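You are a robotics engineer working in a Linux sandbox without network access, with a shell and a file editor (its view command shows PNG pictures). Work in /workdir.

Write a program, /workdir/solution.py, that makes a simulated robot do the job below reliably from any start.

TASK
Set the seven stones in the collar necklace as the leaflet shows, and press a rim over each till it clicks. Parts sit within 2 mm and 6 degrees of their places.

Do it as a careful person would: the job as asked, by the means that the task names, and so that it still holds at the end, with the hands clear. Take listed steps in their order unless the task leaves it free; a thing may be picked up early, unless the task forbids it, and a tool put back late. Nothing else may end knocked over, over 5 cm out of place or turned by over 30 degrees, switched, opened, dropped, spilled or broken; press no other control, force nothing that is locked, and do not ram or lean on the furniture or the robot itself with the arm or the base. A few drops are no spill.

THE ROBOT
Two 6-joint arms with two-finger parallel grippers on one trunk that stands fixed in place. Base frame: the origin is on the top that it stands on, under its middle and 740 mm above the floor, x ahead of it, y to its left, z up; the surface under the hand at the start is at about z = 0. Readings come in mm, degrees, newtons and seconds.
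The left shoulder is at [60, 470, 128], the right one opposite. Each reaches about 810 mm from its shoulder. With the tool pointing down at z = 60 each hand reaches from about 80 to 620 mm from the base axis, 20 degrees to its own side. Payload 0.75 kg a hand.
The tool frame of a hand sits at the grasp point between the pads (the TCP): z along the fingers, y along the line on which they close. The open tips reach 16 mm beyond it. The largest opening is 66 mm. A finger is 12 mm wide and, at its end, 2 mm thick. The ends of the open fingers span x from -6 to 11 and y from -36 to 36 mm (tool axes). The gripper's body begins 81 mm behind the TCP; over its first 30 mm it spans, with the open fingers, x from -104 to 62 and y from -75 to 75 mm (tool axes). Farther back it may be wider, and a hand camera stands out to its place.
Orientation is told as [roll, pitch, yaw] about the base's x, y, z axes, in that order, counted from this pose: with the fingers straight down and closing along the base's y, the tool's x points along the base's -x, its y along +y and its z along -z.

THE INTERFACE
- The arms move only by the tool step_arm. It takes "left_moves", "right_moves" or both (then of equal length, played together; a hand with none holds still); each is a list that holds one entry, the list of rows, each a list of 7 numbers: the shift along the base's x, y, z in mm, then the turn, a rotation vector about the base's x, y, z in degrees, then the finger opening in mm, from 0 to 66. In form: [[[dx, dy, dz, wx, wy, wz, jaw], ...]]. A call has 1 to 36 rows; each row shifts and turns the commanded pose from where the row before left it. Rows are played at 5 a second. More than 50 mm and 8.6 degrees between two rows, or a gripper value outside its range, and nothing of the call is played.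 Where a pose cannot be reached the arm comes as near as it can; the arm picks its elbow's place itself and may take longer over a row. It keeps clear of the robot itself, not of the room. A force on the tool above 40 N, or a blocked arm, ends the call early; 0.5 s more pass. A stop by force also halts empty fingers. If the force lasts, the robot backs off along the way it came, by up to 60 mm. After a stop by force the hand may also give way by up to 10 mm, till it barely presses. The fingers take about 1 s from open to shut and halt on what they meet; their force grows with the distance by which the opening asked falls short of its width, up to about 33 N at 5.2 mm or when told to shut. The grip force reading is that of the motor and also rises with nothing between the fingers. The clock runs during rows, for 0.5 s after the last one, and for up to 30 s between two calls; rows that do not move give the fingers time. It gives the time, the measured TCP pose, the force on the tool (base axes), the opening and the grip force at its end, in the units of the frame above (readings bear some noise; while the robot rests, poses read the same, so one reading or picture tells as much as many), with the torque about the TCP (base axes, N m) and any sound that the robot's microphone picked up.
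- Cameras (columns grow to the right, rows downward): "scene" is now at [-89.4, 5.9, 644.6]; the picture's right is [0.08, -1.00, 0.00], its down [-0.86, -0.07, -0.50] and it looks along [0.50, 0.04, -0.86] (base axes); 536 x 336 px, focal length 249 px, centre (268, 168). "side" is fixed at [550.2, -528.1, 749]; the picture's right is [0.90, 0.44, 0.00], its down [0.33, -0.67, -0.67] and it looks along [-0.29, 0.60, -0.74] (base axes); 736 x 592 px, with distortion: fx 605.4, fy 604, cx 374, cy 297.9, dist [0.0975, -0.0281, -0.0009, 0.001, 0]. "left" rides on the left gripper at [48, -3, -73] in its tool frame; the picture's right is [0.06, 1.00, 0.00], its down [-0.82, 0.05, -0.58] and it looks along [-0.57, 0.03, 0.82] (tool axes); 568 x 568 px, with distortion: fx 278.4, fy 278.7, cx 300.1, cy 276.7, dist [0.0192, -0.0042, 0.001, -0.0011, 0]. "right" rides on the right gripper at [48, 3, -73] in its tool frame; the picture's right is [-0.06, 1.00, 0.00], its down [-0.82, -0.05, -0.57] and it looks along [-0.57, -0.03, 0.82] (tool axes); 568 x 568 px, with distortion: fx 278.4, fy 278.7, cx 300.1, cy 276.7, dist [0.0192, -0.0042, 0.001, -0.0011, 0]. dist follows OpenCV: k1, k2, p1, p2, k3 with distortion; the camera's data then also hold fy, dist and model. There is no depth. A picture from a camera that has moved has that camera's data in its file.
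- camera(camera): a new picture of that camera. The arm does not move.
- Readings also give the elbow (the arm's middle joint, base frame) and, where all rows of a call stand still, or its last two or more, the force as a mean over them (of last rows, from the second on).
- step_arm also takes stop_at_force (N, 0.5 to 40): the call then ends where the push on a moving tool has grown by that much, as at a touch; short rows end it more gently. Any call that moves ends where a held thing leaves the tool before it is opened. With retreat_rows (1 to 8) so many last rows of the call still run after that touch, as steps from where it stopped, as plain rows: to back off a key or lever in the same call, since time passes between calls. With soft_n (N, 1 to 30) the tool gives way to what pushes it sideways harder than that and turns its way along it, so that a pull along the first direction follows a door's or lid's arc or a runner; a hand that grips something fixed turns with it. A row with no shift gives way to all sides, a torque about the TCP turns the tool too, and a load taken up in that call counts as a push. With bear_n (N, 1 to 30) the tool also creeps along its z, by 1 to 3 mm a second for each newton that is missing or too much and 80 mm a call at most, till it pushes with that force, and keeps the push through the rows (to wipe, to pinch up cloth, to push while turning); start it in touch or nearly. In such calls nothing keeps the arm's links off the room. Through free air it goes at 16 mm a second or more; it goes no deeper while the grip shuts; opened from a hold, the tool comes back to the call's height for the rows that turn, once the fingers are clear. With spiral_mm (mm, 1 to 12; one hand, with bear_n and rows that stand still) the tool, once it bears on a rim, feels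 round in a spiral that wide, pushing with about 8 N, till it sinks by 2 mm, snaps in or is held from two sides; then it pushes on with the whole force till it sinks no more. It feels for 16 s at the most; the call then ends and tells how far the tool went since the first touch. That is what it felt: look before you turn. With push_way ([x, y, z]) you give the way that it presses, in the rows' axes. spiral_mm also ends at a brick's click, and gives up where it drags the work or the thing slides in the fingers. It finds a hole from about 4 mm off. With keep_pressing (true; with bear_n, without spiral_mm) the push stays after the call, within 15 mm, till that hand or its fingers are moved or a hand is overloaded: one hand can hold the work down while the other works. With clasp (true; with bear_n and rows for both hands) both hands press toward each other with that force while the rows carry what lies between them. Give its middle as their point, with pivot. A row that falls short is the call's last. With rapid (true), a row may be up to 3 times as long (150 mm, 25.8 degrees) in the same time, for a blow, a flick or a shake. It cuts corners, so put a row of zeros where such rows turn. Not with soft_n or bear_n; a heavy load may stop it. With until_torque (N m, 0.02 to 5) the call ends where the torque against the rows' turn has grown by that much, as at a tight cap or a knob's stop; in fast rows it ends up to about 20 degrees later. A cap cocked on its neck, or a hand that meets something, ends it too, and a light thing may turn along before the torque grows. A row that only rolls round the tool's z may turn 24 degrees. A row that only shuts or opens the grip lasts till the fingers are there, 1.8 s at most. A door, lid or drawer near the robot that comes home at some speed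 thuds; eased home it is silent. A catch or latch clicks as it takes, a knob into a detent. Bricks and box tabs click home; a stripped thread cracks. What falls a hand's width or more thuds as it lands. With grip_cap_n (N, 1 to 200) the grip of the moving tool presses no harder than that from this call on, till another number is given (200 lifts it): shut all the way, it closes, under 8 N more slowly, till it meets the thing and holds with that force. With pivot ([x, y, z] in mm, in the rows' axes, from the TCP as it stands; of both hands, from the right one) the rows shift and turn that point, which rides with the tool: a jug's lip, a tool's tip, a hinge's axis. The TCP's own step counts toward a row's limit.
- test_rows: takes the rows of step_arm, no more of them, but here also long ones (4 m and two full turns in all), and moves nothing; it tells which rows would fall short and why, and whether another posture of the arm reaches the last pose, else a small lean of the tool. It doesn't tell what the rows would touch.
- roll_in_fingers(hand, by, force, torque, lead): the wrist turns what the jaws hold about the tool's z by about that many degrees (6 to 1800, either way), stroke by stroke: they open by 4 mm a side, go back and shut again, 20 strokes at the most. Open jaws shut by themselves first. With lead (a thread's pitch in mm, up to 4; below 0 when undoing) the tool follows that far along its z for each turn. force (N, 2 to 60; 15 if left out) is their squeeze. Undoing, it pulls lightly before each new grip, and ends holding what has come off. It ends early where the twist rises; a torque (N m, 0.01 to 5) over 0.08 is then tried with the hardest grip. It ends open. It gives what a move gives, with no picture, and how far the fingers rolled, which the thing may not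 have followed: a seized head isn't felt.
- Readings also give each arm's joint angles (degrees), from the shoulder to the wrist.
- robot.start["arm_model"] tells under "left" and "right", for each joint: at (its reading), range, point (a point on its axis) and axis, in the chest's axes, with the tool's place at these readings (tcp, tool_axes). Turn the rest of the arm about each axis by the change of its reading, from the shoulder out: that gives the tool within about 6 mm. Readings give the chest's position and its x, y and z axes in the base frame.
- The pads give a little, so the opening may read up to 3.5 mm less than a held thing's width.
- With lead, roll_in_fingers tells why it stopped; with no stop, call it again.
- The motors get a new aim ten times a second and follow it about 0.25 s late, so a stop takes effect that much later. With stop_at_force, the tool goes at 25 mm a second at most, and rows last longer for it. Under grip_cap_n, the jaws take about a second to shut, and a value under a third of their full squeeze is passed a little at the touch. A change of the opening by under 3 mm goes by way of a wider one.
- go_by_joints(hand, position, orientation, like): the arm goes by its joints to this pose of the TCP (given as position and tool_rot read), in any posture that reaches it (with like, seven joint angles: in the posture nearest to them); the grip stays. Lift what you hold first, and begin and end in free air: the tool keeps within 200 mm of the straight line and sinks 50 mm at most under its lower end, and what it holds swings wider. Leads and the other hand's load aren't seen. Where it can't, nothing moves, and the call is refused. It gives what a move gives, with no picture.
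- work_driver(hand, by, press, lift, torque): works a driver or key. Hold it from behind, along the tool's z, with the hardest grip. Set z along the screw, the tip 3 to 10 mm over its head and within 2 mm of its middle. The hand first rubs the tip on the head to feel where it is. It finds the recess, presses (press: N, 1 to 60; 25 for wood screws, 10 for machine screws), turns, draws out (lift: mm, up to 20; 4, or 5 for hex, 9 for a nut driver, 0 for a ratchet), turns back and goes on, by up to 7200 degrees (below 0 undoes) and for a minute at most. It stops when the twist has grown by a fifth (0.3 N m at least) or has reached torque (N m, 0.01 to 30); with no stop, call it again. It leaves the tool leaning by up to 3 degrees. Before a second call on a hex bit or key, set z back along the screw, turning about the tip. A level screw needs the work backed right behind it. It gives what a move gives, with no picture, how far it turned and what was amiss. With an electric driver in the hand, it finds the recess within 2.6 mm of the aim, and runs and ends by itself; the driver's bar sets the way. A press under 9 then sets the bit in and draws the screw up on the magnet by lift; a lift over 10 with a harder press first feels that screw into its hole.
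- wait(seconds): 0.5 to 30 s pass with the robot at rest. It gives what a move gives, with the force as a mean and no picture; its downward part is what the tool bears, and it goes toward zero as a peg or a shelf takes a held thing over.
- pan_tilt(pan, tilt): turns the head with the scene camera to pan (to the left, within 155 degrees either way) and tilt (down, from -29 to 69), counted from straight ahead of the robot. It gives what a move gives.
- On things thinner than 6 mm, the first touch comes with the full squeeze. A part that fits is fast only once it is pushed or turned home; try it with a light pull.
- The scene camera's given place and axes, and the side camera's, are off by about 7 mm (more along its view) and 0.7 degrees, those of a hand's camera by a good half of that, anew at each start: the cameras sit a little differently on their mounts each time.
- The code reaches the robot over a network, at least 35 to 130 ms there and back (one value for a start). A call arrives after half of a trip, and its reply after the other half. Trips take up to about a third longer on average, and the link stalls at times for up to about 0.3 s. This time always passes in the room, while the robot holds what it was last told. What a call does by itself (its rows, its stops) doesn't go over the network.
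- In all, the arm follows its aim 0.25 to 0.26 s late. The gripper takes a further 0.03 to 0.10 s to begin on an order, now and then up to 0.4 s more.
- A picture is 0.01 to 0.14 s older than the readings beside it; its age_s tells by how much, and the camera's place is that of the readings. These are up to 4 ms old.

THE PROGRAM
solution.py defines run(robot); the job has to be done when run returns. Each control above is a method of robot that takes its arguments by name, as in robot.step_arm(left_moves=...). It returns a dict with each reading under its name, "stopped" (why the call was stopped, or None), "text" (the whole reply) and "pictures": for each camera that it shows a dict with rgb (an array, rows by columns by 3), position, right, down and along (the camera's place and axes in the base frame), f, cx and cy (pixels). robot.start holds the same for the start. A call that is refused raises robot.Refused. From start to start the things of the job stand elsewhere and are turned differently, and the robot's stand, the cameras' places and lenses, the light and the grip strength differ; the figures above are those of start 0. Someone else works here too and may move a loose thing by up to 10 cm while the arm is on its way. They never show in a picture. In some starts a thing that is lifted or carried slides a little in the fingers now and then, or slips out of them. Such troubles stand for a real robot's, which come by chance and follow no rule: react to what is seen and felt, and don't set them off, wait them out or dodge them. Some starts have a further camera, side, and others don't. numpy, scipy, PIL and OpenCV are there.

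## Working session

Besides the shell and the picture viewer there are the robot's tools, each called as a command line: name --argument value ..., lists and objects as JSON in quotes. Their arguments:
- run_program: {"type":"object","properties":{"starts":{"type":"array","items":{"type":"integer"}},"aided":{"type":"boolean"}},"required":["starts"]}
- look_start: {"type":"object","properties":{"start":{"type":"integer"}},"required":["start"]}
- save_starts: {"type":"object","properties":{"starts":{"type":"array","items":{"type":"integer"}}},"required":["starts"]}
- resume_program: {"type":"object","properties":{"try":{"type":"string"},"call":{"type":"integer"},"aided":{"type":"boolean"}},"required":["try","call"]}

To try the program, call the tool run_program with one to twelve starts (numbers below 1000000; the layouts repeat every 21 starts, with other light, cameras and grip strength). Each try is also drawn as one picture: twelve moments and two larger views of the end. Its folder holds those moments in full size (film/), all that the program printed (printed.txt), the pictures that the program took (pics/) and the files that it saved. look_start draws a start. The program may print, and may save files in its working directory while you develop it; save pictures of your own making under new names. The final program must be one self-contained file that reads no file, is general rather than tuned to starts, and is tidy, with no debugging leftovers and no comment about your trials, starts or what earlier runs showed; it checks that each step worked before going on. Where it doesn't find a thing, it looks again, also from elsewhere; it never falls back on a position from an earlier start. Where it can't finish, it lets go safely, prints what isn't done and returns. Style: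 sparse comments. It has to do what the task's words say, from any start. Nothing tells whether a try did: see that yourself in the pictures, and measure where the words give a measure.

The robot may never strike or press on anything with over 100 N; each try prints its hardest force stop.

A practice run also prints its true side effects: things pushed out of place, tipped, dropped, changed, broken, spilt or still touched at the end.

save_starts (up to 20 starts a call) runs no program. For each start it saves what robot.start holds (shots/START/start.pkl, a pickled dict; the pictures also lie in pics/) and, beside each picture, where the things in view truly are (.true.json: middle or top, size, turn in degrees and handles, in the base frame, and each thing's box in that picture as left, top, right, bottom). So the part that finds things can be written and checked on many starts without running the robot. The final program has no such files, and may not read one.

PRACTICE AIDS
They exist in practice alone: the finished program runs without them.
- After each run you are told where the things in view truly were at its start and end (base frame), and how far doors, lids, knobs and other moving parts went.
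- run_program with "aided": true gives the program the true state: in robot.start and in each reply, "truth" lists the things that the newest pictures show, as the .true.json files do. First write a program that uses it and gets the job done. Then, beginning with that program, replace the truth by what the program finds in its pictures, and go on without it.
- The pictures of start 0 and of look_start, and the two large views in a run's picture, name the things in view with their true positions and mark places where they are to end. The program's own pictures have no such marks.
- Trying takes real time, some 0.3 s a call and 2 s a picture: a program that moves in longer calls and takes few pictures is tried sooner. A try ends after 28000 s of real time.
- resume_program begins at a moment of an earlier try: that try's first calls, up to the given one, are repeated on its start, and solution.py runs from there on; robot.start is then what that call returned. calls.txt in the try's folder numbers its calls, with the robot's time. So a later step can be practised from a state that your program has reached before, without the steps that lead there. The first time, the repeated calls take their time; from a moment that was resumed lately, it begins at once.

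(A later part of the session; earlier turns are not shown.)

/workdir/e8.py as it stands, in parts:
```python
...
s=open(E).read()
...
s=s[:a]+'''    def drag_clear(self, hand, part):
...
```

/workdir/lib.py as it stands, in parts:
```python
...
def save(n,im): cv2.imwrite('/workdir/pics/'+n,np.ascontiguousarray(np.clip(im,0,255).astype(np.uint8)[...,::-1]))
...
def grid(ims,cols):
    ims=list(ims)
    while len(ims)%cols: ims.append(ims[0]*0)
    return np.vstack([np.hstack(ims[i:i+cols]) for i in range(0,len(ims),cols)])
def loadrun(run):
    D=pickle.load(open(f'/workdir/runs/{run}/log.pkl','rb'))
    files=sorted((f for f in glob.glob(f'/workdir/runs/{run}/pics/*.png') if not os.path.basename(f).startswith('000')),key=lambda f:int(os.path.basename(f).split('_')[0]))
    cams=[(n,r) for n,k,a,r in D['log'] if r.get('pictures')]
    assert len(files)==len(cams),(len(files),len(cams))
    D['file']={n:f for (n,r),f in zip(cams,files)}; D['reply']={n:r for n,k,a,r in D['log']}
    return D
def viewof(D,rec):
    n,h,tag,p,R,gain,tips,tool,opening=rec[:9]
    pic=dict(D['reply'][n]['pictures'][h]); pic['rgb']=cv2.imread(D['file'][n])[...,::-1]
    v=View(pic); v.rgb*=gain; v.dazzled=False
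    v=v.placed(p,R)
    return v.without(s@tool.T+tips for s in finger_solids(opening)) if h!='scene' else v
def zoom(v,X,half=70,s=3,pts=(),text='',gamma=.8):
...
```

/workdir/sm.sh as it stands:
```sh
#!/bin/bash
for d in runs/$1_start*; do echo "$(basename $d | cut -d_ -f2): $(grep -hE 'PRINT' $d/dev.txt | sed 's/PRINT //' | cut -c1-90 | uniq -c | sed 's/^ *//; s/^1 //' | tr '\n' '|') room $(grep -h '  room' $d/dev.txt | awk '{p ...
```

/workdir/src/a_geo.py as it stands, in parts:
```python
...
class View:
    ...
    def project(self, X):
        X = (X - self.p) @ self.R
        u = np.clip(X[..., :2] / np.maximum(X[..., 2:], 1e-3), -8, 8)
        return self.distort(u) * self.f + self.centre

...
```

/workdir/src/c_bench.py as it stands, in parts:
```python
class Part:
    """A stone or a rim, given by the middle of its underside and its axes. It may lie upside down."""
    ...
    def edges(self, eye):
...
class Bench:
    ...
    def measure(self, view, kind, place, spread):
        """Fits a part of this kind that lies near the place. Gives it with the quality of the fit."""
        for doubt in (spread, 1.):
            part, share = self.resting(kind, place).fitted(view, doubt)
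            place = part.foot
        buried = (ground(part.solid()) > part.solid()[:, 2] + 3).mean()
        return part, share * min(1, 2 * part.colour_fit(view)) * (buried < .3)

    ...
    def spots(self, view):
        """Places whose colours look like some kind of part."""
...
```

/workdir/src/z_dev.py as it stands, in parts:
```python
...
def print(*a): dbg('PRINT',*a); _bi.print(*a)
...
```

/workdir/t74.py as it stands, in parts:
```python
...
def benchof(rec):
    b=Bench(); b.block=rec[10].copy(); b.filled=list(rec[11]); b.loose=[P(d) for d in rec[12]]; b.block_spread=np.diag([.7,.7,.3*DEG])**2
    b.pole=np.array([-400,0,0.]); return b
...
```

```bash
cd /workdir; ./sm.sh 030 | cut -c1-330; for s in 84 86 91 87; do echo == $s; grep -E "fingers (True|False)|survey|truth unknown|PICK|PRINT" runs/030_start$s/dev.txt | cut -c1-420 | head -n 28; done
```

```text
start109: All stones and rims are set.|END calls 325 pics 79 sim 704 real 956 cpu 36| room 5 5 
start48: wash {'right': 5.732625971030184}|the moonstone is no longer where it was|All stones and rims are set.|END calls 325 pics 91 sim 730 real 979 cpu 34| room 5 5 
start79: wash {'left': 3.6372996302452223}|All stones and rims are set.|END calls 287 pics 75 sim 610 real 890 cpu 35| room 5 5 
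start80: wash {'left': 6.050013986736528}|All stones and rims are set.|END calls 310 pics 83 sim 696 real 966 cpu 48| room 5 5 
start81: wash {'left': 7.895308358274064}|All stones and rims are set.|END calls 302 pics 77 sim 666 real 939 cpu 36| room 5 5 
start82: wash {'left': 6.033268539632255}|All stones and rims are set.|END calls 334 pics 79 sim 745 real 989 cpu 36| room 5 5 
start84: wash {'right': 3.276598277170506}|2 the fingers did not close on a large rim|the large rim is no longer where it was|2 the fingers did not close on a medium rim|2 the medium rim lay badly for a grasp|6 the fingers did not close on a medium rim|2 the medium rim lay badly for a grasp|4 the fingers did not close on a mediu
start86: wash {'right': 6.872878021898487}|the left hand cannot reach [ 30.  20. 175.]|Not done (cups counted from the left): turquoise at cup 4, carnelian at cup 3, carnelian a|END calls 50 pics 24 sim 128 real 198 cpu 24| room 
start87: wash {'right': 7.4460768019569645}|the fingers did not close on a large rim|the large rim is no longer where it was|the fingers did not close on a medium rim|the small rim did not click|All stones and rims are set.|END calls 457 pics 140 sim 1007 real 1436 cpu 97| room 5 5 
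start88: wash {'left': 3.701790371476401}|the moonstone does not sit in its place|All stones and rims are set.|END calls 386 pics 97 sim 905 real 1196 cpu 46| room 5 5 
start90: wash {'right': 7.224952756521262}|All stones and rims are set.|END calls 338 pics 84 sim 708 real 977 cpu 32| room 5 5 
start91: wash {'right': 5.372962646913909}|the left hand cannot reach [-40.   0. 175.]|Not done (cups counted from the left): turquoise at cup 4, carnelian at cup 3, carnelian a|END calls 34 pics 16 sim 73 real 120 cpu 13| room 
== 84
PRINT wash {'right': 3.276598277170506}
  fingers True [-2.58 -1.06 -2.4 ] gain [1. 1. 1.] dazzled True
  survey () [0, 0, 0, 0, 0, 0, 0] []
  truth unknown [('turquo', -99, 245, 8, 0), ('carnel', 55, 268, 16, 0), ('carnel', 55, 144, 16, 0), ('moonst', -35, 229, 16, 0), ('moonst', -35, 137, 16, 0), ('lapis ', -35, 183, 16, 0), ('lapis ', -35, 275, 16, 0), ('large ', 55, -206, 16, 0), ('medium', 55, -144, 16, 0), ('medium', 55, -268, 16, 0), ('small ', -35, -275, 16, 0), ('small ', -35, -229, 16, 0), ('small ', -35, -183, 16, 0), ('small ', -35, -137, 16, 
  fingers True [-3.43 -0.65 -8.03] gain [1.   1.   0.96] dazzled False
  survey () [0, 0, 0, 0, 0, 0, 0] [('turquo', -99, 245, 8, 0), ('moonst', -35, 229, 16, 0), ('lapis', -35, 183, 16, 0), ('lapis', -35, 275, 16, 0), ('carnel', 55, 268, 16, 0), ('moonst', -35, 137, 16, 0)]
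  truth unknown [('carnel', 55, 144, 16, 0), ('large ', 55, -206, 16, 0), ('medium', 55, -144, 16, 0), ('medium', 55, -268, 16, 0), ('small ', -35, -275, 16, 0), ('small ', -35, -229, 16, 0), ('small ', -35, -183, 16, 0), ('small ', -35, -137, 16, 0)]
  survey () [0, 0, 0, 0, 0, 0, 0] [('moonst', -35, 229, 16, 0), ('turquo', -99, 245, 8, 0), ('lapis', -35, 183, 16, 0), ('moonst', -35, 137, 16, 0), ('lapis', -35, 275, 16, 0), ('carnel', 55, 268, 16, 0), ('carnel', 56, 144, 16, 0)]
  truth unknown [('large ', 55, -206, 16, 0), ('medium', 55, -144, 16, 0), ('medium', 55, -268, 16, 0), ('small ', -35, -275, 16, 0), ('small ', -35, -229, 16, 0), ('small ', -35, -183, 16, 0), ('small ', -35, -137, 16, 0)]
  survey () [0, 0, 0, 0, 0, 0, 0] [('moonst', -35, 229, 16, 0), ('turquo', -99, 245, 8, 0), ('lapis', -35, 183, 16, 0), ('moonst', -35, 137, 16, 0), ('lapis', -35, 275, 16, 0), ('carnel', 55, 268, 16, 0), ('carnel', 56, 144, 16, 0), ('small ', -35, -137, 16, 0), ('small ', -35, -183, 16, 0)]
  truth unknown [('large ', 55, -206, 16, 0), ('medium', 55, -144, 16, 0), ('medium', 55, -268, 16, 0), ('small ', -35, -275, 16, 0), ('small ', -35, -229, 16, 0)]
  survey () [0, 0, 0, 0, 0, 0, 0] [('carnel', 55, 144, 16, 0), ('moonst', -35, 229, 16, 0), ('turquo', -99, 245, 8, 0), ('lapis', -35, 183, 16, 0), ('moonst', -35, 137, 16, 0), ('lapis', -35, 275, 16, 0), ('carnel', 55, 268, 16, 0), ('small ', -35, -137, 16, 0), ('small ', -35, -183, 16, 0)]
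  truth unknown [('large ', 55, -206, 16, 0), ('medium', 55, -144, 16, 0), ('medium', 55, -268, 16, 0), ('small ', -35, -275, 16, 0), ('small ', -35, -229, 16, 0)]
  survey () [0, 0, 0, 0, 0, 0, 0] [('carnel', 55, 144, 16, 0), ('lapis', -35, 275, 16, 0), ('moonst', -35, 229, 16, 0), ('turquo', -99, 245, 8, 0), ('lapis', -35, 183, 16, 0), ('moonst', -35, 137, 16, 0), ('carnel', 55, 268, 16, 0), ('small ', -35, -137, 16, 0), ('small ', -35, -183, 16, 0)]
  truth unknown [('large ', 55, -206, 16, 0), ('medium', 55, -144, 16, 0), ('medium', 55, -268, 16, 0), ('small ', -35, -275, 16, 0), ('small ', -35, -229, 16, 0)]
  survey () [0, 0, 0, 0, 0, 0, 0] [('carnel', 55, 144, 16, 0), ('lapis', -35, 275, 16, 0), ('moonst', -35, 229, 16, 0), ('turquo', -99, 245, 8, 0), ('carnel', 55, 268, 16, 0), ('lapis', -35, 183, 16, 0), ('moonst', -35, 137, 16, 0), ('small ', -35, -137, 16, 0), ('small ', -35, -183, 16, 0)]
  truth unknown [('large ', 55, -206, 16, 0), ('medium', 55, -144, 16, 0), ('medium', 55, -268, 16, 0), ('small ', -35, -275, 16, 0), ('small ', -35, -229, 16, 0)]
  survey () [0, 0, 0, 0, 0, 0, 0] [('carnel', 55, 144, 16, 0), ('lapis', -35, 275, 16, 0), ('moonst', -35, 229, 16, 0), ('turquo', -99, 245, 8, 0), ('carnel', 55, 268, 16, 0), ('lapis', -35, 183, 16, 0), ('moonst', -35, 137, 16, 0), ('small ', -35, -137, 16, 0), ('small ', -35, -183, 16, 0)]
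  truth unknown [('large ', 55, -206, 16, 0), ('medium', 55, -144, 16, 0), ('medium', 55, -268, 16, 0), ('small ', -35, -275, 16, 0), ('small ', -35, -229, 16, 0)]
  survey () [0, 0, 0, 0, 0, 0, 0] [('carnel', 55, 144, 16, 0), ('lapis', -35, 275, 16, 0), ('moonst', -35, 229, 16, 0), ('turquo', -99, 245, 8, 0), ('carnel', 55, 268, 16, 0), ('lapis', -35, 183, 16, 0), ('moonst', -35, 137, 16, 0), ('medium', 55, -144, 16, 0), ('small ', -35, -137, 16, 0), ('small ', -36, -224, 16, 0), ('medium', 56, -204, 16, 0), ('small ', -36, -269, 16, 0), ('small ', -35, -178, 16, 0), ('medium'
  truth unknown [('small ', -35, -275, 16, 0), ('small ', -35, -229, 16, 0), ('small ', -35, -183, 16, 0)]
  survey () [0, 0, 0, 0, 0, 0, 0] [('carnel', 55, 144, 16, 0), ('lapis', -35, 275, 16, 0), ('moonst', -35, 229, 16, 0), ('turquo', -99, 245, 8, 0), ('carnel', 55, 268, 16, 0), ('lapis', -35, 183, 16, 0), ('moonst', -35, 137, 16, 0), ('medium', 55, -144, 16, 0), ('small ', -35, -137, 16, 0), ('small ', -36, -224, 16, 0), ('medium', 56, -204, 16, 0), ('small ', -36, -269, 16, 0), ('small ', -35, -178, 16, 0), ('medium'
  truth unknown [('small ', -35, -275, 16, 0), ('small ', -35, -229, 16, 0), ('small ', -35, -183, 16, 0)]
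  survey () [0, 0, 0, 0, 0, 0, 0] [('carnel', 55, 144, 16, 0), ('lapis', -35, 275, 16, 0), ('moonst', -35, 229, 16, 0), ('turquo', -99, 245, 8, 0), ('carnel', 55, 268, 16, 0), ('lapis', -35, 183, 16, 0), ('moonst', -35, 137, 16, 0), ('medium', 55, -144, 16, 0), ('small ', -35, -137, 16, 0), ('small ', -36, -224, 16, 0), ('medium', 56, -204, 16, 0), ('small ', -36, -269, 16, 0), ('small ', -35, -178, 16, 0), ('medium'
  truth unknown [('small ', -35, -275, 16, 0), ('small ', -35, -229, 16, 0), ('small ', -35, -183, 16, 0)]
  survey () [0, 0, 0, 0, 0, 0, 0] [('carnel', 55, 144, 16, 0), ('lapis', -35, 275, 16, 0), ('moonst', -35, 229, 16, 0), ('turquo', -99, 245, 8, 0), ('carnel', 55, 268, 16, 0), ('lapis', -35, 183, 16, 0), ('moonst', -35, 137, 16, 0), ('medium', 55, -144, 16, 0), ('small ', -35, -137, 16, 0), ('small ', -36, -224, 16, 0), ('medium', 56, -204, 16, 0), ('small ', -36, -269, 16, 0), ('small ', -35, -178, 16, 0), ('medium'
  truth unknown [('small ', -35, -275, 16, 0), ('small ', -35, -229, 16, 0), ('small ', -35, -183, 16, 0)]
  survey () [0, 0, 0, 0, 0, 0, 0] [('lapis', -35, 275, 16, 0), ('carnel', 55, 144, 16, 0), ('moonst', -35, 229, 16, 0), ('turquo', -99, 245, 8, 0), ('carnel', 55, 268, 16, 0), ('lapis', -35, 183, 16, 0), ('moonst', -35, 137, 16, 0), ('medium', 55, -144, 16, 0), ('small ', -35, -137, 16, 0), ('small ', -36, -224, 16, 0), ('medium', 56, -204, 16, 0), ('small ', -36, -269, 16, 0), ('small ', -35, -178, 16, 0), ('medium'
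== 86
PRINT wash {'right': 6.872878021898487}
  fingers True [1.56 0.14 1.36] gain [1. 1. 1.] dazzled True
  survey () [0, 0, 0, 0, 0, 0, 0] []
  truth unknown [('turquo', -91, 319, 0, 0), ('carnel', 55, 268, 16, 0), ('carnel', 55, 144, 16, 0), ('moonst', -35, 229, 16, 0), ('moonst', -35, 137, 16, 0), ('lapis ', -35, 183, 16, 0), ('lapis ', -35, 275, 16, 0), ('large ', 55, -206, 16, 0), ('medium', 55, -144, 16, 0), ('medium', 55, -268, 16, 0), ('small ', -35, -275, 16, 0), ('small ', -35, -229, 16, 0), ('small ', -35, -183, 16, 0), ('small ', -35, -137, 16, 
  fingers True [ 0.54 -1.61 -1.37] gain [1.   1.   0.96] dazzled False
  survey () [0, 0, 0, 0, 0, 0, 0] [('moonst', -35, 229, 16, 0), ('turquo', -91, 319, 0, 0), ('lapis', -35, 275, 16, 0), ('lapis', -35, 183, 16, 0), ('carnel', 55, 268, 16, 0), ('moonst', -35, 137, 16, 0)]
  truth unknown [('carnel', 55, 144, 16, 0), ('large ', 55, -206, 16, 0), ('medium', 55, -144, 16, 0), ('medium', 55, -268, 16, 0), ('small ', -35, -275, 16, 0), ('small ', -35, -229, 16, 0), ('small ', -35, -183, 16, 0), ('small ', -35, -137, 16, 0)]
  survey () [0, 0, 0, 0, 0, 0, 0] [('moonst', -35, 229, 16, 0), ('turquo', -91, 319, 0, 0), ('lapis', -35, 275, 16, 0), ('moonst', -35, 137, 16, 0), ('lapis', -35, 183, 16, 0), ('carnel', 55, 268, 16, 0), ('carnel', 56, 144, 16, 0)]
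  truth unknown [('large ', 55, -206, 16, 0), ('medium', 55, -144, 16, 0), ('medium', 55, -268, 16, 0), ('small ', -35, -275, 16, 0), ('small ', -35, -229, 16, 0), ('small ', -35, -183, 16, 0), ('small ', -35, -137, 16, 0)]
  survey () [0, 0, 0, 0, 0, 0, 0] [('moonst', -35, 229, 16, 0), ('turquo', -91, 319, 0, 0), ('lapis', -35, 275, 16, 0), ('moonst', -35, 137, 16, 0), ('lapis', -35, 183, 16, 0), ('carnel', 55, 268, 16, 0), ('carnel', 56, 144, 16, 0), ('small ', -35, -137, 16, 0)]
  truth unknown [('large ', 55, -206, 16, 0), ('medium', 55, -144, 16, 0), ('medium', 55, -268, 16, 0), ('small ', -35, -275, 16, 0), ('small ', -35, -229, 16, 0), ('small ', -35, -183, 16, 0)]
  survey () [0, 0, 0, 0, 0, 0, 0] [('carnel', 55, 144, 16, 0), ('moonst', -35, 229, 16, 0), ('turquo', -91, 319, 0, 0), ('lapis', -35, 183, 16, 0), ('lapis', -35, 275, 16, 0), ('moonst', -35, 137, 16, 0), ('carnel', 55, 268, 16, 0), ('small ', -35, -137, 16, 0)]
  truth unknown [('large ', 55, -206, 16, 0), ('medium', 55, -144, 16, 0), ('medium', 55, -268, 16, 0), ('small ', -35, -275, 16, 0), ('small ', -35, -229, 16, 0), ('small ', -35, -183, 16, 0)]
  survey () [0, 0, 0, 0, 0, 0, 0] [('lapis', -35, 275, 16, 0), ('carnel', 55, 144, 16, 0), ('moonst', -35, 229, 16, 0), ('turquo', -91, 319, 0, 0), ('lapis', -35, 183, 16, 0), ('moonst', -35, 137, 16, 0), ('carnel', 55, 268, 16, 0), ('small ', -35, -137, 16, 0)]
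  truth unknown [('large ', 55, -206, 16, 0), ('medium', 55, -144, 16, 0), ('medium', 55, -268, 16, 0), ('small ', -35, -275, 16, 0), ('small ', -35, -229, 16, 0), ('small ', -35, -183, 16, 0)]
  survey () [0, 0, 0, 0, 0, 0, 0] [('lapis', -35, 275, 16, 0), ('carnel', 55, 144, 16, 0), ('moonst', -35, 229, 16, 0), ('carnel', 55, 268, 16, 0), ('turquo', -91, 319, 0, 0), ('lapis', -35, 183, 16, 0), ('moonst', -35, 137, 16, 0), ('small ', -35, -137, 16, 0)]
  truth unknown [('large ', 55, -206, 16, 0), ('medium', 55, -144, 16, 0), ('medium', 55, -268, 16, 0), ('small ', -35, -275, 16, 0), ('small ', -35, -229, 16, 0), ('small ', -35, -183, 16, 0)]
  survey () [0, 0, 0, 0, 0, 0, 0] [('lapis', -35, 275, 16, 0), ('carnel', 55, 144, 16, 0), ('moonst', -35, 229, 16, 0), ('carnel', 55, 268, 16, 0), ('turquo', -91, 319, 0, 0), ('lapis', -35, 183, 16, 0), ('moonst', -35, 137, 16, 0), ('small ', -35, -137, 16, 0)]
  truth unknown [('large ', 55, -206, 16, 0), ('medium', 55, -144, 16, 0), ('medium', 55, -268, 16, 0), ('small ', -35, -275, 16, 0), ('small ', -35, -229, 16, 0), ('small ', -35, -183, 16, 0)]
  survey () [0, 0, 0, 0, 0, 0, 0] [('lapis', -35, 275, 16, 0), ('carnel', 55, 144, 16, 0), ('moonst', -35, 229, 16, 0), ('carnel', 55, 268, 16, 0), ('turquo', -91, 319, 0, 0), ('lapis', -35, 183, 16, 0), ('moonst', -35, 137, 16, 0), ('small ', -35, -137, 16, 0), ('medium', 55, -144, 16, 0), ('small ', -36, -178, 16, 0), ('medium', 56, -203, 16, 0), ('small ', -35, -224, 16, 0), ('small ', -35, -269, 16, 0), ('medium'
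  truth unknown [('small ', -35, -275, 16, 0), ('small ', -35, -229, 16, 0), ('small ', -35, -183, 16, 0)]
  survey () [0, 0, 0, 0, 0, 0, 0] [('lapis', -35, 275, 16, 0), ('carnel', 55, 144, 16, 0), ('moonst', -35, 229, 16, 0), ('carnel', 55, 268, 16, 0), ('moonst', -35, 137, 16, 0), ('turquo', -91, 319, 0, 0), ('lapis', -35, 183, 16, 0), ('small ', -35, -137, 16, 0), ('medium', 55, -144, 16, 0), ('small ', -36, -178, 16, 0), ('medium', 56, -203, 16, 0), ('small ', -35, -224, 16, 0), ('small ', -35, -269, 16, 0), ('medium'
  truth unknown [('small ', -35, -275, 16, 0), ('small ', -35, -229, 16, 0), ('small ', -35, -183, 16, 0)]
  survey () [0, 0, 0, 0, 0, 0, 0] [('lapis', -35, 275, 16, 0), ('carnel', 55, 144, 16, 0), ('moonst', -35, 229, 16, 0), ('carnel', 55, 268, 16, 0), ('moonst', -35, 137, 16, 0), ('turquo', -91, 319, 0, 0), ('lapis', -35, 183, 16, 0), ('small ', -35, -137, 16, 0), ('medium', 55, -144, 16, 0), ('small ', -36, -178, 16, 0), ('medium', 56, -203, 16, 0), ('small ', -35, -224, 16, 0), ('small ', -35, -269, 16, 0), ('medium'
  truth unknown [('small ', -35, -275, 16, 0), ('small ', -35, -229, 16, 0), ('small ', -35, -183, 16, 0)]
  survey () [0, 0, 0, 0, 0, 0, 0] [('lapis', -35, 275, 16, 0), ('carnel', 55, 144, 16, 0), ('moonst', -35, 229, 16, 0), ('carnel', 55, 268, 16, 0), ('moonst', -35, 137, 16, 0), ('turquo', -91, 319, 0, 0), ('lapis', -35, 183, 16, 0), ('small ', -35, -137, 16, 0), ('medium', 55, -144, 16, 0), ('small ', -36, -178, 16, 0), ('medium', 56, -203, 16, 0), ('small ', -35, -224, 16, 0), ('small ', -35, -269, 16, 0), ('medium'
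  truth unknown [('small ', -35, -275, 16, 0), ('small ', -35, -229, 16, 0), ('small ', -35, -183, 16, 0)]
  survey () [0, 0, 0, 0, 0, 0, 0] [('lapis', -35, 275, 16, 0), ('carnel', 55, 144, 16, 0), ('moonst', -35, 229, 16, 0), ('carnel', 55, 268, 16, 0), ('moonst', -35, 137, 16, 0), ('turquo', -91, 319, 0, 0), ('lapis', -35, 183, 16, 0), ('small ', -35, -137, 16, 0), ('medium', 55, -144, 16, 0), ('small ', -36, -178, 16, 0), ('medium', 56, -203, 16, 0), ('small ', -35, -224, 16, 0), ('small ', -35, -269, 16, 0), ('medium'
== 91
PRINT wash {'right': 5.372962646913909}
  fingers True [ 0.58  1.05 -3.15] gain [1. 1. 1.] dazzled True
  survey () [0, 0, 0, 0, 0, 0, 0] []
  truth unknown [('turquo', -133, 137, 0, 0), ('carnel', 55, 268, 16, 0), ('carnel', 55, 144, 16, 0), ('moonst', -35, 229, 16, 0), ('moonst', -35, 137, 16, 0), ('lapis ', -35, 183, 16, 0), ('lapis ', -35, 275, 16, 0), ('large ', 55, -206, 16, 0), ('medium', 55, -144, 16, 0), ('medium', 55, -268, 16, 0), ('small ', -35, -275, 16, 0), ('small ', -35, -229, 16, 0), ('small ', -35, -183, 16, 0), ('small ', -35, -137, 16,
  fingers True [ 4.69 -2.97 -3.58] gain [0.99 1.   1.  ] dazzled False
  survey () [0, 0, 0, 0, 0, 0, 0] [('lapis', -35, 275, 16, 0), ('moonst', -35, 229, 16, 0), ('lapis', -35, 183, 16, 0), ('turquo', -133, 137, 0, 0), ('carnel', 56, 268, 16, 0), ('moonst', -35, 137, 16, 0)]
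  truth unknown [('carnel', 55, 144, 16, 0), ('large ', 55, -206, 16, 0), ('medium', 55, -144, 16, 0), ('medium', 55, -268, 16, 0), ('small ', -35, -275, 16, 0), ('small ', -35, -229, 16, 0), ('small ', -35, -183, 16, 0), ('small ', -35, -137, 16, 0)]
  survey () [0, 0, 0, 0, 0, 0, 0] [('moonst', -35, 229, 16, 0), ('lapis', -35, 275, 16, 0), ('moonst', -35, 137, 16, 0), ('lapis', -35, 183, 16, 0), ('turquo', -133, 137, 0, 0), ('carnel', 56, 269, 16, 0), ('carnel', 56, 144, 16, 0)]
  truth unknown [('large ', 55, -206, 16, 0), ('medium', 55, -144, 16, 0), ('medium', 55, -268, 16, 0), ('small ', -35, -275, 16, 0), ('small ', -35, -229, 16, 0), ('small ', -35, -183, 16, 0), ('small ', -35, -137, 16, 0)]
  survey () [0, 0, 0, 0, 0, 0, 0] [('moonst', -35, 229, 16, 0), ('lapis', -35, 275, 16, 0), ('moonst', -35, 137, 16, 0), ('lapis', -35, 183, 16, 0), ('turquo', -133, 137, 0, 0), ('carnel', 56, 269, 16, 0), ('carnel', 56, 145, 16, 0), ('small ', -35, -137, 16, 0), ('small ', -35, -183, 16, 0), ('large ', 55, -206, 16, 0)]
  truth unknown [('medium', 55, -144, 16, 0), ('medium', 55, -268, 16, 0), ('small ', -35, -275, 16, 0), ('small ', -35, -229, 16, 0)]
  survey () [0, 0, 0, 0, 0, 0, 0] [('carnel', 55, 144, 16, 0), ('carnel', 55, 268, 16, 0), ('moonst', -35, 229, 16, 0), ('lapis', -35, 275, 16, 0), ('moonst', -35, 137, 16, 0), ('lapis', -35, 183, 16, 0), ('turquo', -133, 137, 0, 0), ('small ', -35, -137, 16, 0), ('small ', -35, -183, 16, 0), ('large ', 55, -206, 16, 0)]
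  truth unknown [('medium', 55, -144, 16, 0), ('medium', 55, -268, 16, 0), ('small ', -35, -275, 16, 0), ('small ', -35, -229, 16, 0)]
  survey () [0, 0, 0, 0, 0, 0, 0] [('lapis', -35, 275, 16, 0), ('carnel', 55, 144, 16, 0), ('carnel', 55, 268, 16, 0), ('moonst', -35, 229, 16, 0), ('moonst', -35, 137, 16, 0), ('lapis', -35, 183, 16, 0), ('turquo', -133, 137, 0, 0), ('small ', -35, -137, 16, 0), ('small ', -35, -183, 16, 0), ('large ', 55, -206, 16, 0)]
  truth unknown [('medium', 55, -144, 16, 0), ('medium', 55, -268, 16, 0), ('small ', -35, -275, 16, 0), ('small ', -35, -229, 16, 0)]
  survey () [0, 0, 0, 0, 0, 0, 0] [('lapis', -35, 275, 16, 0), ('carnel', 55, 144, 16, 0), ('carnel', 55, 268, 16, 0), ('moonst', -35, 229, 16, 0), ('moonst', -35, 137, 16, 0), ('lapis', -35, 183, 16, 0), ('turquo', -133, 137, 0, 0), ('small ', -35, -137, 16, 0), ('small ', -35, -183, 16, 0), ('large ', 55, -206, 16, 0)]
  truth unknown [('medium', 55, -144, 16, 0), ('medium', 55, -268, 16, 0), ('small ', -35, -275, 16, 0), ('small ', -35, -229, 16, 0)]
  survey () [0, 0, 0, 0, 0, 0, 0] [('lapis', -35, 275, 16, 0), ('moonst', -35, 229, 16, 0), ('carnel', 55, 144, 16, 0), ('carnel', 55, 268, 16, 0), ('moonst', -35, 137, 16, 0), ('lapis', -35, 183, 16, 0), ('turquo', -133, 137, 0, 0), ('small ', -35, -137, 16, 0), ('small ', -35, -183, 16, 0), ('large ', 55, -206, 16, 0)]
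  truth unknown [('medium', 55, -144, 16, 0), ('medium', 55, -268, 16, 0), ('small ', -35, -275, 16, 0), ('small ', -35, -229, 16, 0)]
PRINT the left hand cannot reach [-40.   0. 175.]
PRINT Not done (cups counted from the left): turquoise at cup 4, carnelian at cup 3, carnelian at cup 5, moonstone at cup 2, moonstone at cup 6, lapis at cup 1, lapis at cup 7, large rim at cup 4, medium rim at cup 3, medium rim at cup 5, small rim at cup 2, small rim at cup 6, small rim at cup 1, small rim at cup 7
PRINT END calls 34 pics 16 sim 73 real 120 cpu 13
== 87
PRINT wash {'right': 7.4460768019569645}
  fingers True [1.38 0.29 2.02] gain [1. 1. 1.] dazzled True
  survey () [0, 0, 0, 0, 0, 0, 0] []
  truth unknown [('turquo', 125, 226, 8, 0), ('carnel', 55, 268, 16, 0), ('carnel', 55, 144, 16, 0), ('moonst', -35, 229, 16, 0), ('moonst', -35, 137, 16, 0), ('lapis ', -35, 183, 16, 0), ('lapis ', -35, 275, 16, 0), ('large ', 55, -206, 16, 0), ('medium', 55, -144, 16, 0), ('medium', 55, -268, 16, 0), ('small ', -35, -275, 16, 0), ('small ', -35, -229, 16, 0), ('small ', -35, -183, 16, 0), ('small ', -35, -137, 16, 
  fingers True [-1.43 -1.2  -6.29] gain [1.   1.   0.97] dazzled False
  survey () [0, 0, 0, 0, 0, 0, 0] [('lapis', -35, 275, 16, 0), ('moonst', -35, 229, 16, 0), ('lapis', -35, 183, 16, 0), ('carnel', 56, 268, 16, 0), ('moonst', -35, 137, 16, 0), ('turquo', 125, 226, 8, 0)]
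  truth unknown [('carnel', 55, 144, 16, 0), ('large ', 55, -206, 16, 0), ('medium', 55, -144, 16, 0), ('medium', 55, -268, 16, 0), ('small ', -35, -275, 16, 0), ('small ', -35, -229, 16, 0), ('small ', -35, -183, 16, 0), ('small ', -35, -137, 16, 0)]
  survey () [0, 0, 0, 0, 0, 0, 0] [('moonst', -35, 229, 16, 0), ('lapis', -35, 275, 16, 0), ('lapis', -35, 183, 16, 0), ('carnel', 55, 269, 16, 0), ('moonst', -35, 137, 16, 0), ('carnel', 56, 144, 16, 0), ('turquo', 125, 226, 8, 0)]
  truth unknown [('large ', 55, -206, 16, 0), ('medium', 55, -144, 16, 0), ('medium', 55, -268, 16, 0), ('small ', -35, -275, 16, 0), ('small ', -35, -229, 16, 0), ('small ', -35, -183, 16, 0), ('small ', -35, -137, 16, 0)]
  survey () [0, 0, 0, 0, 0, 0, 0] [('moonst', -35, 229, 16, 0), ('lapis', -35, 275, 16, 0), ('lapis', -35, 183, 16, 0), ('moonst', -35, 137, 16, 0), ('carnel', 55, 269, 16, 0), ('carnel', 56, 144, 16, 0), ('turquo', 125, 226, 8, 0), ('small ', -35, -137, 16, 0), ('small ', -35, -183, 16, 0)]
  truth unknown [('large ', 55, -206, 16, 0), ('medium', 55, -144, 16, 0), ('medium', 55, -268, 16, 0), ('small ', -35, -275, 16, 0), ('small ', -35, -229, 16, 0)]
  survey () [0, 0, 0, 0, 0, 0, 0] [('carnel', 55, 144, 16, 0), ('moonst', -35, 229, 16, 0), ('lapis', -35, 275, 16, 0), ('lapis', -35, 183, 16, 0), ('moonst', -35, 137, 16, 0), ('carnel', 55, 269, 16, 0), ('turquo', 125, 226, 8, 0), ('small ', -35, -137, 16, 0), ('small ', -35, -183, 16, 0)]
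  truth unknown [('large ', 55, -206, 16, 0), ('medium', 55, -144, 16, 0), ('medium', 55, -268, 16, 0), ('small ', -35, -275, 16, 0), ('small ', -35, -229, 16, 0)]
  survey () [0, 0, 0, 0, 0, 0, 0] [('carnel', 55, 144, 16, 0), ('lapis', -35, 275, 16, 0), ('moonst', -35, 229, 16, 0), ('lapis', -35, 183, 16, 0), ('moonst', -35, 137, 16, 0), ('carnel', 55, 269, 16, 0), ('turquo', 125, 226, 8, 0), ('small ', -35, -137, 16, 0), ('small ', -35, -183, 16, 0)]
  truth unknown [('large ', 55, -206, 16, 0), ('medium', 55, -144, 16, 0), ('medium', 55, -268, 16, 0), ('small ', -35, -275, 16, 0), ('small ', -35, -229, 16, 0)]
  survey () [0, 0, 0, 0, 0, 0, 0] [('carnel', 55, 144, 16, 0), ('lapis', -35, 275, 16, 0), ('moonst', -35, 229, 16, 0), ('carnel', 55, 268, 16, 0), ('lapis', -35, 183, 16, 0), ('moonst', -35, 137, 16, 0), ('turquo', 125, 226, 8, 0), ('small ', -35, -137, 16, 0), ('small ', -35, -183, 16, 0)]
  truth unknown [('large ', 55, -206, 16, 0), ('medium', 55, -144, 16, 0), ('medium', 55, -268, 16, 0), ('small ', -35, -275, 16, 0), ('small ', -35, -229, 16, 0)]
  survey () [0, 0, 0, 0, 0, 0, 0] [('carnel', 55, 144, 16, 0), ('lapis', -35, 275, 16, 0), ('moonst', -35, 229, 16, 0), ('carnel', 55, 268, 16, 0), ('lapis', -35, 183, 16, 0), ('moonst', -35, 137, 16, 0), ('turquo', 125, 226, 8, 0), ('small ', -35, -137, 16, 0), ('small ', -35, -183, 16, 0)]
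  truth unknown [('large ', 55, -206, 16, 0), ('medium', 55, -144, 16, 0), ('medium', 55, -268, 16, 0), ('small ', -35, -275, 16, 0), ('small ', -35, -229, 16, 0)]
  survey () [0, 0, 0, 0, 0, 0, 0] [('carnel', 55, 144, 16, 0), ('lapis', -35, 275, 16, 0), ('moonst', -35, 229, 16, 0), ('carnel', 55, 268, 16, 0), ('lapis', -35, 183, 16, 0), ('moonst', -35, 137, 16, 0), ('turquo', 125, 226, 8, 0), ('small ', -35, -137, 16, 0), ('medium', 55, -144, 16, 0), ('small ', -36, -178, 16, 0), ('medium', 56, -203, 16, 0), ('small ', -35, -223, 16, 0), ('small ', -35, -269, 16, 0), ('medium'
  truth unknown [('small ', -35, -275, 16, 0), ('small ', -35, -229, 16, 0), ('small ', -35, -183, 16, 0)]
  survey () [0, 0, 0, 0, 0, 0, 0] [('carnel', 55, 144, 16, 0), ('lapis', -35, 275, 16, 0), ('moonst', -35, 229, 16, 0), ('carnel', 55, 268, 16, 0), ('lapis', -35, 183, 16, 0), ('moonst', -35, 137, 16, 0), ('turquo', 125, 226, 8, 0), ('small ', -35, -137, 16, 0), ('medium', 55, -144, 16, 0), ('small ', -36, -178, 16, 0), ('medium', 56, -203, 16, 0), ('small ', -35, -223, 16, 0), ('small ', -35, -269, 16, 0), ('medium'
  truth unknown [('small ', -35, -275, 16, 0), ('small ', -35, -229, 16, 0), ('small ', -35, -183, 16, 0)]
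  survey () [0, 0, 0, 0, 0, 0, 0] [('carnel', 55, 144, 16, 0), ('lapis', -35, 275, 16, 0), ('moonst', -35, 229, 16, 0), ('carnel', 55, 268, 16, 0), ('lapis', -35, 183, 16, 0), ('moonst', -35, 137, 16, 0), ('turquo', 125, 226, 8, 0), ('small ', -35, -137, 16, 0), ('medium', 55, -144, 16, 0), ('small ', -36, -178, 16, 0), ('medium', 56, -203, 16, 0), ('small ', -35, -223, 16, 0), ('small ', -35, -269, 16, 0), ('medium'
  truth unknown [('small ', -35, -275, 16, 0), ('small ', -35, -229, 16, 0), ('small ', -35, -183, 16, 0)]
  survey () [0, 0, 0, 0, 0, 0, 0] [('carnel', 55, 144, 16, 0), ('lapis', -35, 275, 16, 0), ('moonst', -35, 229, 16, 0), ('carnel', 55, 268, 16, 0), ('lapis', -35, 183, 16, 0), ('moonst', -35, 137, 16, 0), ('turquo', 125, 226, 8, 0), ('small ', -35, -137, 16, 0), ('medium', 55, -144, 16, 0), ('small ', -36, -178, 16, 0), ('medium', 56, -203, 16, 0), ('small ', -35, -223, 16, 0), ('small ', -35, -269, 16, 0), ('medium'
  truth unknown [('small ', -35, -275, 16, 0), ('small ', -35, -229, 16, 0), ('small ', -35, -183, 16, 0)]
  survey () [0, 0, 0, 0, 0, 0, 0] [('lapis', -35, 275, 16, 0), ('carnel', 55, 144, 16, 0), ('moonst', -35, 229, 16, 0), ('carnel', 55, 268, 16, 0), ('lapis', -35, 183, 16, 0), ('moonst', -35, 137, 16, 0), ('turquo', 125, 226, 8, 0), ('small ', -35, -137, 16, 0), ('medium', 55, -144, 16, 0), ('small ', -36, -178, 16, 0), ('medium', 56, -203, 16, 0), ('small ', -35, -223, 16, 0), ('small ', -35, -269, 16, 0), ('medium'
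```

```bash
cd /workdir; cat > t76.py <<'E'
from t74 import *
D=loadrun('030_start84')
V=[r for r in D['views'] if r[2]=='search'][:12]
for r in V: print(r[0],r[1],r[6].round())
r=next(r for r in V if abs(r[6][1])<8); v=viewof(D,r); b=benchof(r); b.loose=[]
ims=[np.ascontiguousarray(v.rgb[::-1,::-1])]
for kind,x,y in (('large rim',55,-206),('small rim',-35,-229)):
    t=Part(kind,[x,y,16.2]); s,q=b.measure(v,kind,t.foot,3.); print(kind,s.foot,q)
    ims.append(cv2.resize(zoom(v,t.foot,35,8,[(v.project(t.edges(v.p)[0]),(255,0,0)),(v.project(s.edges(v.p)[0]),(0,255,255))]),(568,568)))
save('x.png',grid(ims,3))
for kind,place in b.spots(v):
    p,q=b.measure(v,kind,place,3.)
    if q>.4 and p.foot[1]<-110: print(kind,place,p.foot,round(q,2))
E
python t76.py
```

```text
23 left [-70. 200. 172.]
25 left [-69.  59. 176.]
27 left [ 33. 157. 174.]
29 left [-71. 269. 176.]
31 left [ 61. 330. 173.]
33 left [-11. 301. 175.]
35 left [-39.  -1. 181.]
37 left [-71. 200. 174.]
39 left [-69.  59. 175.]
41 left [ 40. 159. 173.]
43 left [-70. 270. 175.]
45 left [ 60. 330. 173.]
large rim [  52.85 -201.41   16.2 ] 0.7
small rim [ -35.85 -223.75   16.2 ] 0.7666666666666667
large rim [  58.   -276.16    0.  ] [  51.85 -265.19   16.2 ] 0.54
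large rim [  58.   -212.16    0.  ] [  52.78 -201.49   16.2 ] 0.69
large rim [  58.   -148.16    0.  ] [  51.74 -143.93   16.2 ] 0.49
medium rim [  58.   -276.16    0.  ] [  55.08 -267.88   16.2 ] 0.64
medium rim [  58.   -148.16    0.  ] [  54.83 -143.84   16.2 ] 0.76
medium rim [  60.   -214.16    0.  ] [  56.14 -203.53   16.2 ] 0.71
small rim [  58.   -278.16    0.  ] [  55.69 -265.43   16.2 ] 0.6
small rim [  58.   -150.16    0.  ] [  55.05 -141.24   16.2 ] 0.57
large rim [  54.   -266.16    0.  ] [  51.86 -264.93   16.2 ] 0.55
large rim [  54.   -204.16    0.  ] [  52.84 -201.4    16.2 ] 0.7
large rim [  54.   -142.16    0.  ] [  51.71 -143.79   16.2 ] 0.5
medium rim [ -36.   -272.16    0.  ] [ -39.33 -269.06   16.2 ] 0.46
medium rim [ -36.   -226.16    0.  ] [ -34.38 -226.08   16.2 ] 0.53
medium rim [ -36.   -136.16    0.  ] [ -33.25 -134.9    16.2 ] 0.45
medium rim [ -34.   -182.16    0.  ] [ -32.76 -181.3    16.2 ] 0.51
medium rim [  54.   -266.16    0.  ] [  55.03 -267.81   16.2 ] 0.63
medium rim [  54.   -142.16    0.  ] [  54.83 -143.83   16.2 ] 0.76
medium rim [  56.   -206.16    0.  ] [  56.17 -203.55   16.2 ] 0.71
small rim [ -36.   -272.16    0.  ] [ -35.79 -269.41   16.2 ] 0.72
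small rim [ -34.   -226.16    0.  ] [ -35.84 -223.76   16.2 ] 0.76
small rim [ -34.   -180.16    0.  ] [ -34.97 -178.28   16.2 ] 0.61
small rim [ -34.   -136.16    0.  ] [ -35.04 -136.94   16.2 ] 0.62
small rim [  50.   -196.16    0.  ] [  48.77 -197.32   16.2 ] 0.47
small rim [  52.   -214.16    0.  ] [  54.45 -207.15   16.2 ] 0.42
small rim [  56.   -268.16    0.  ] [  55.4  -265.14   16.2 ] 0.6
small rim [  56.   -144.16    0.  ] [  55.06 -141.24   16.2 ] 0.57
```

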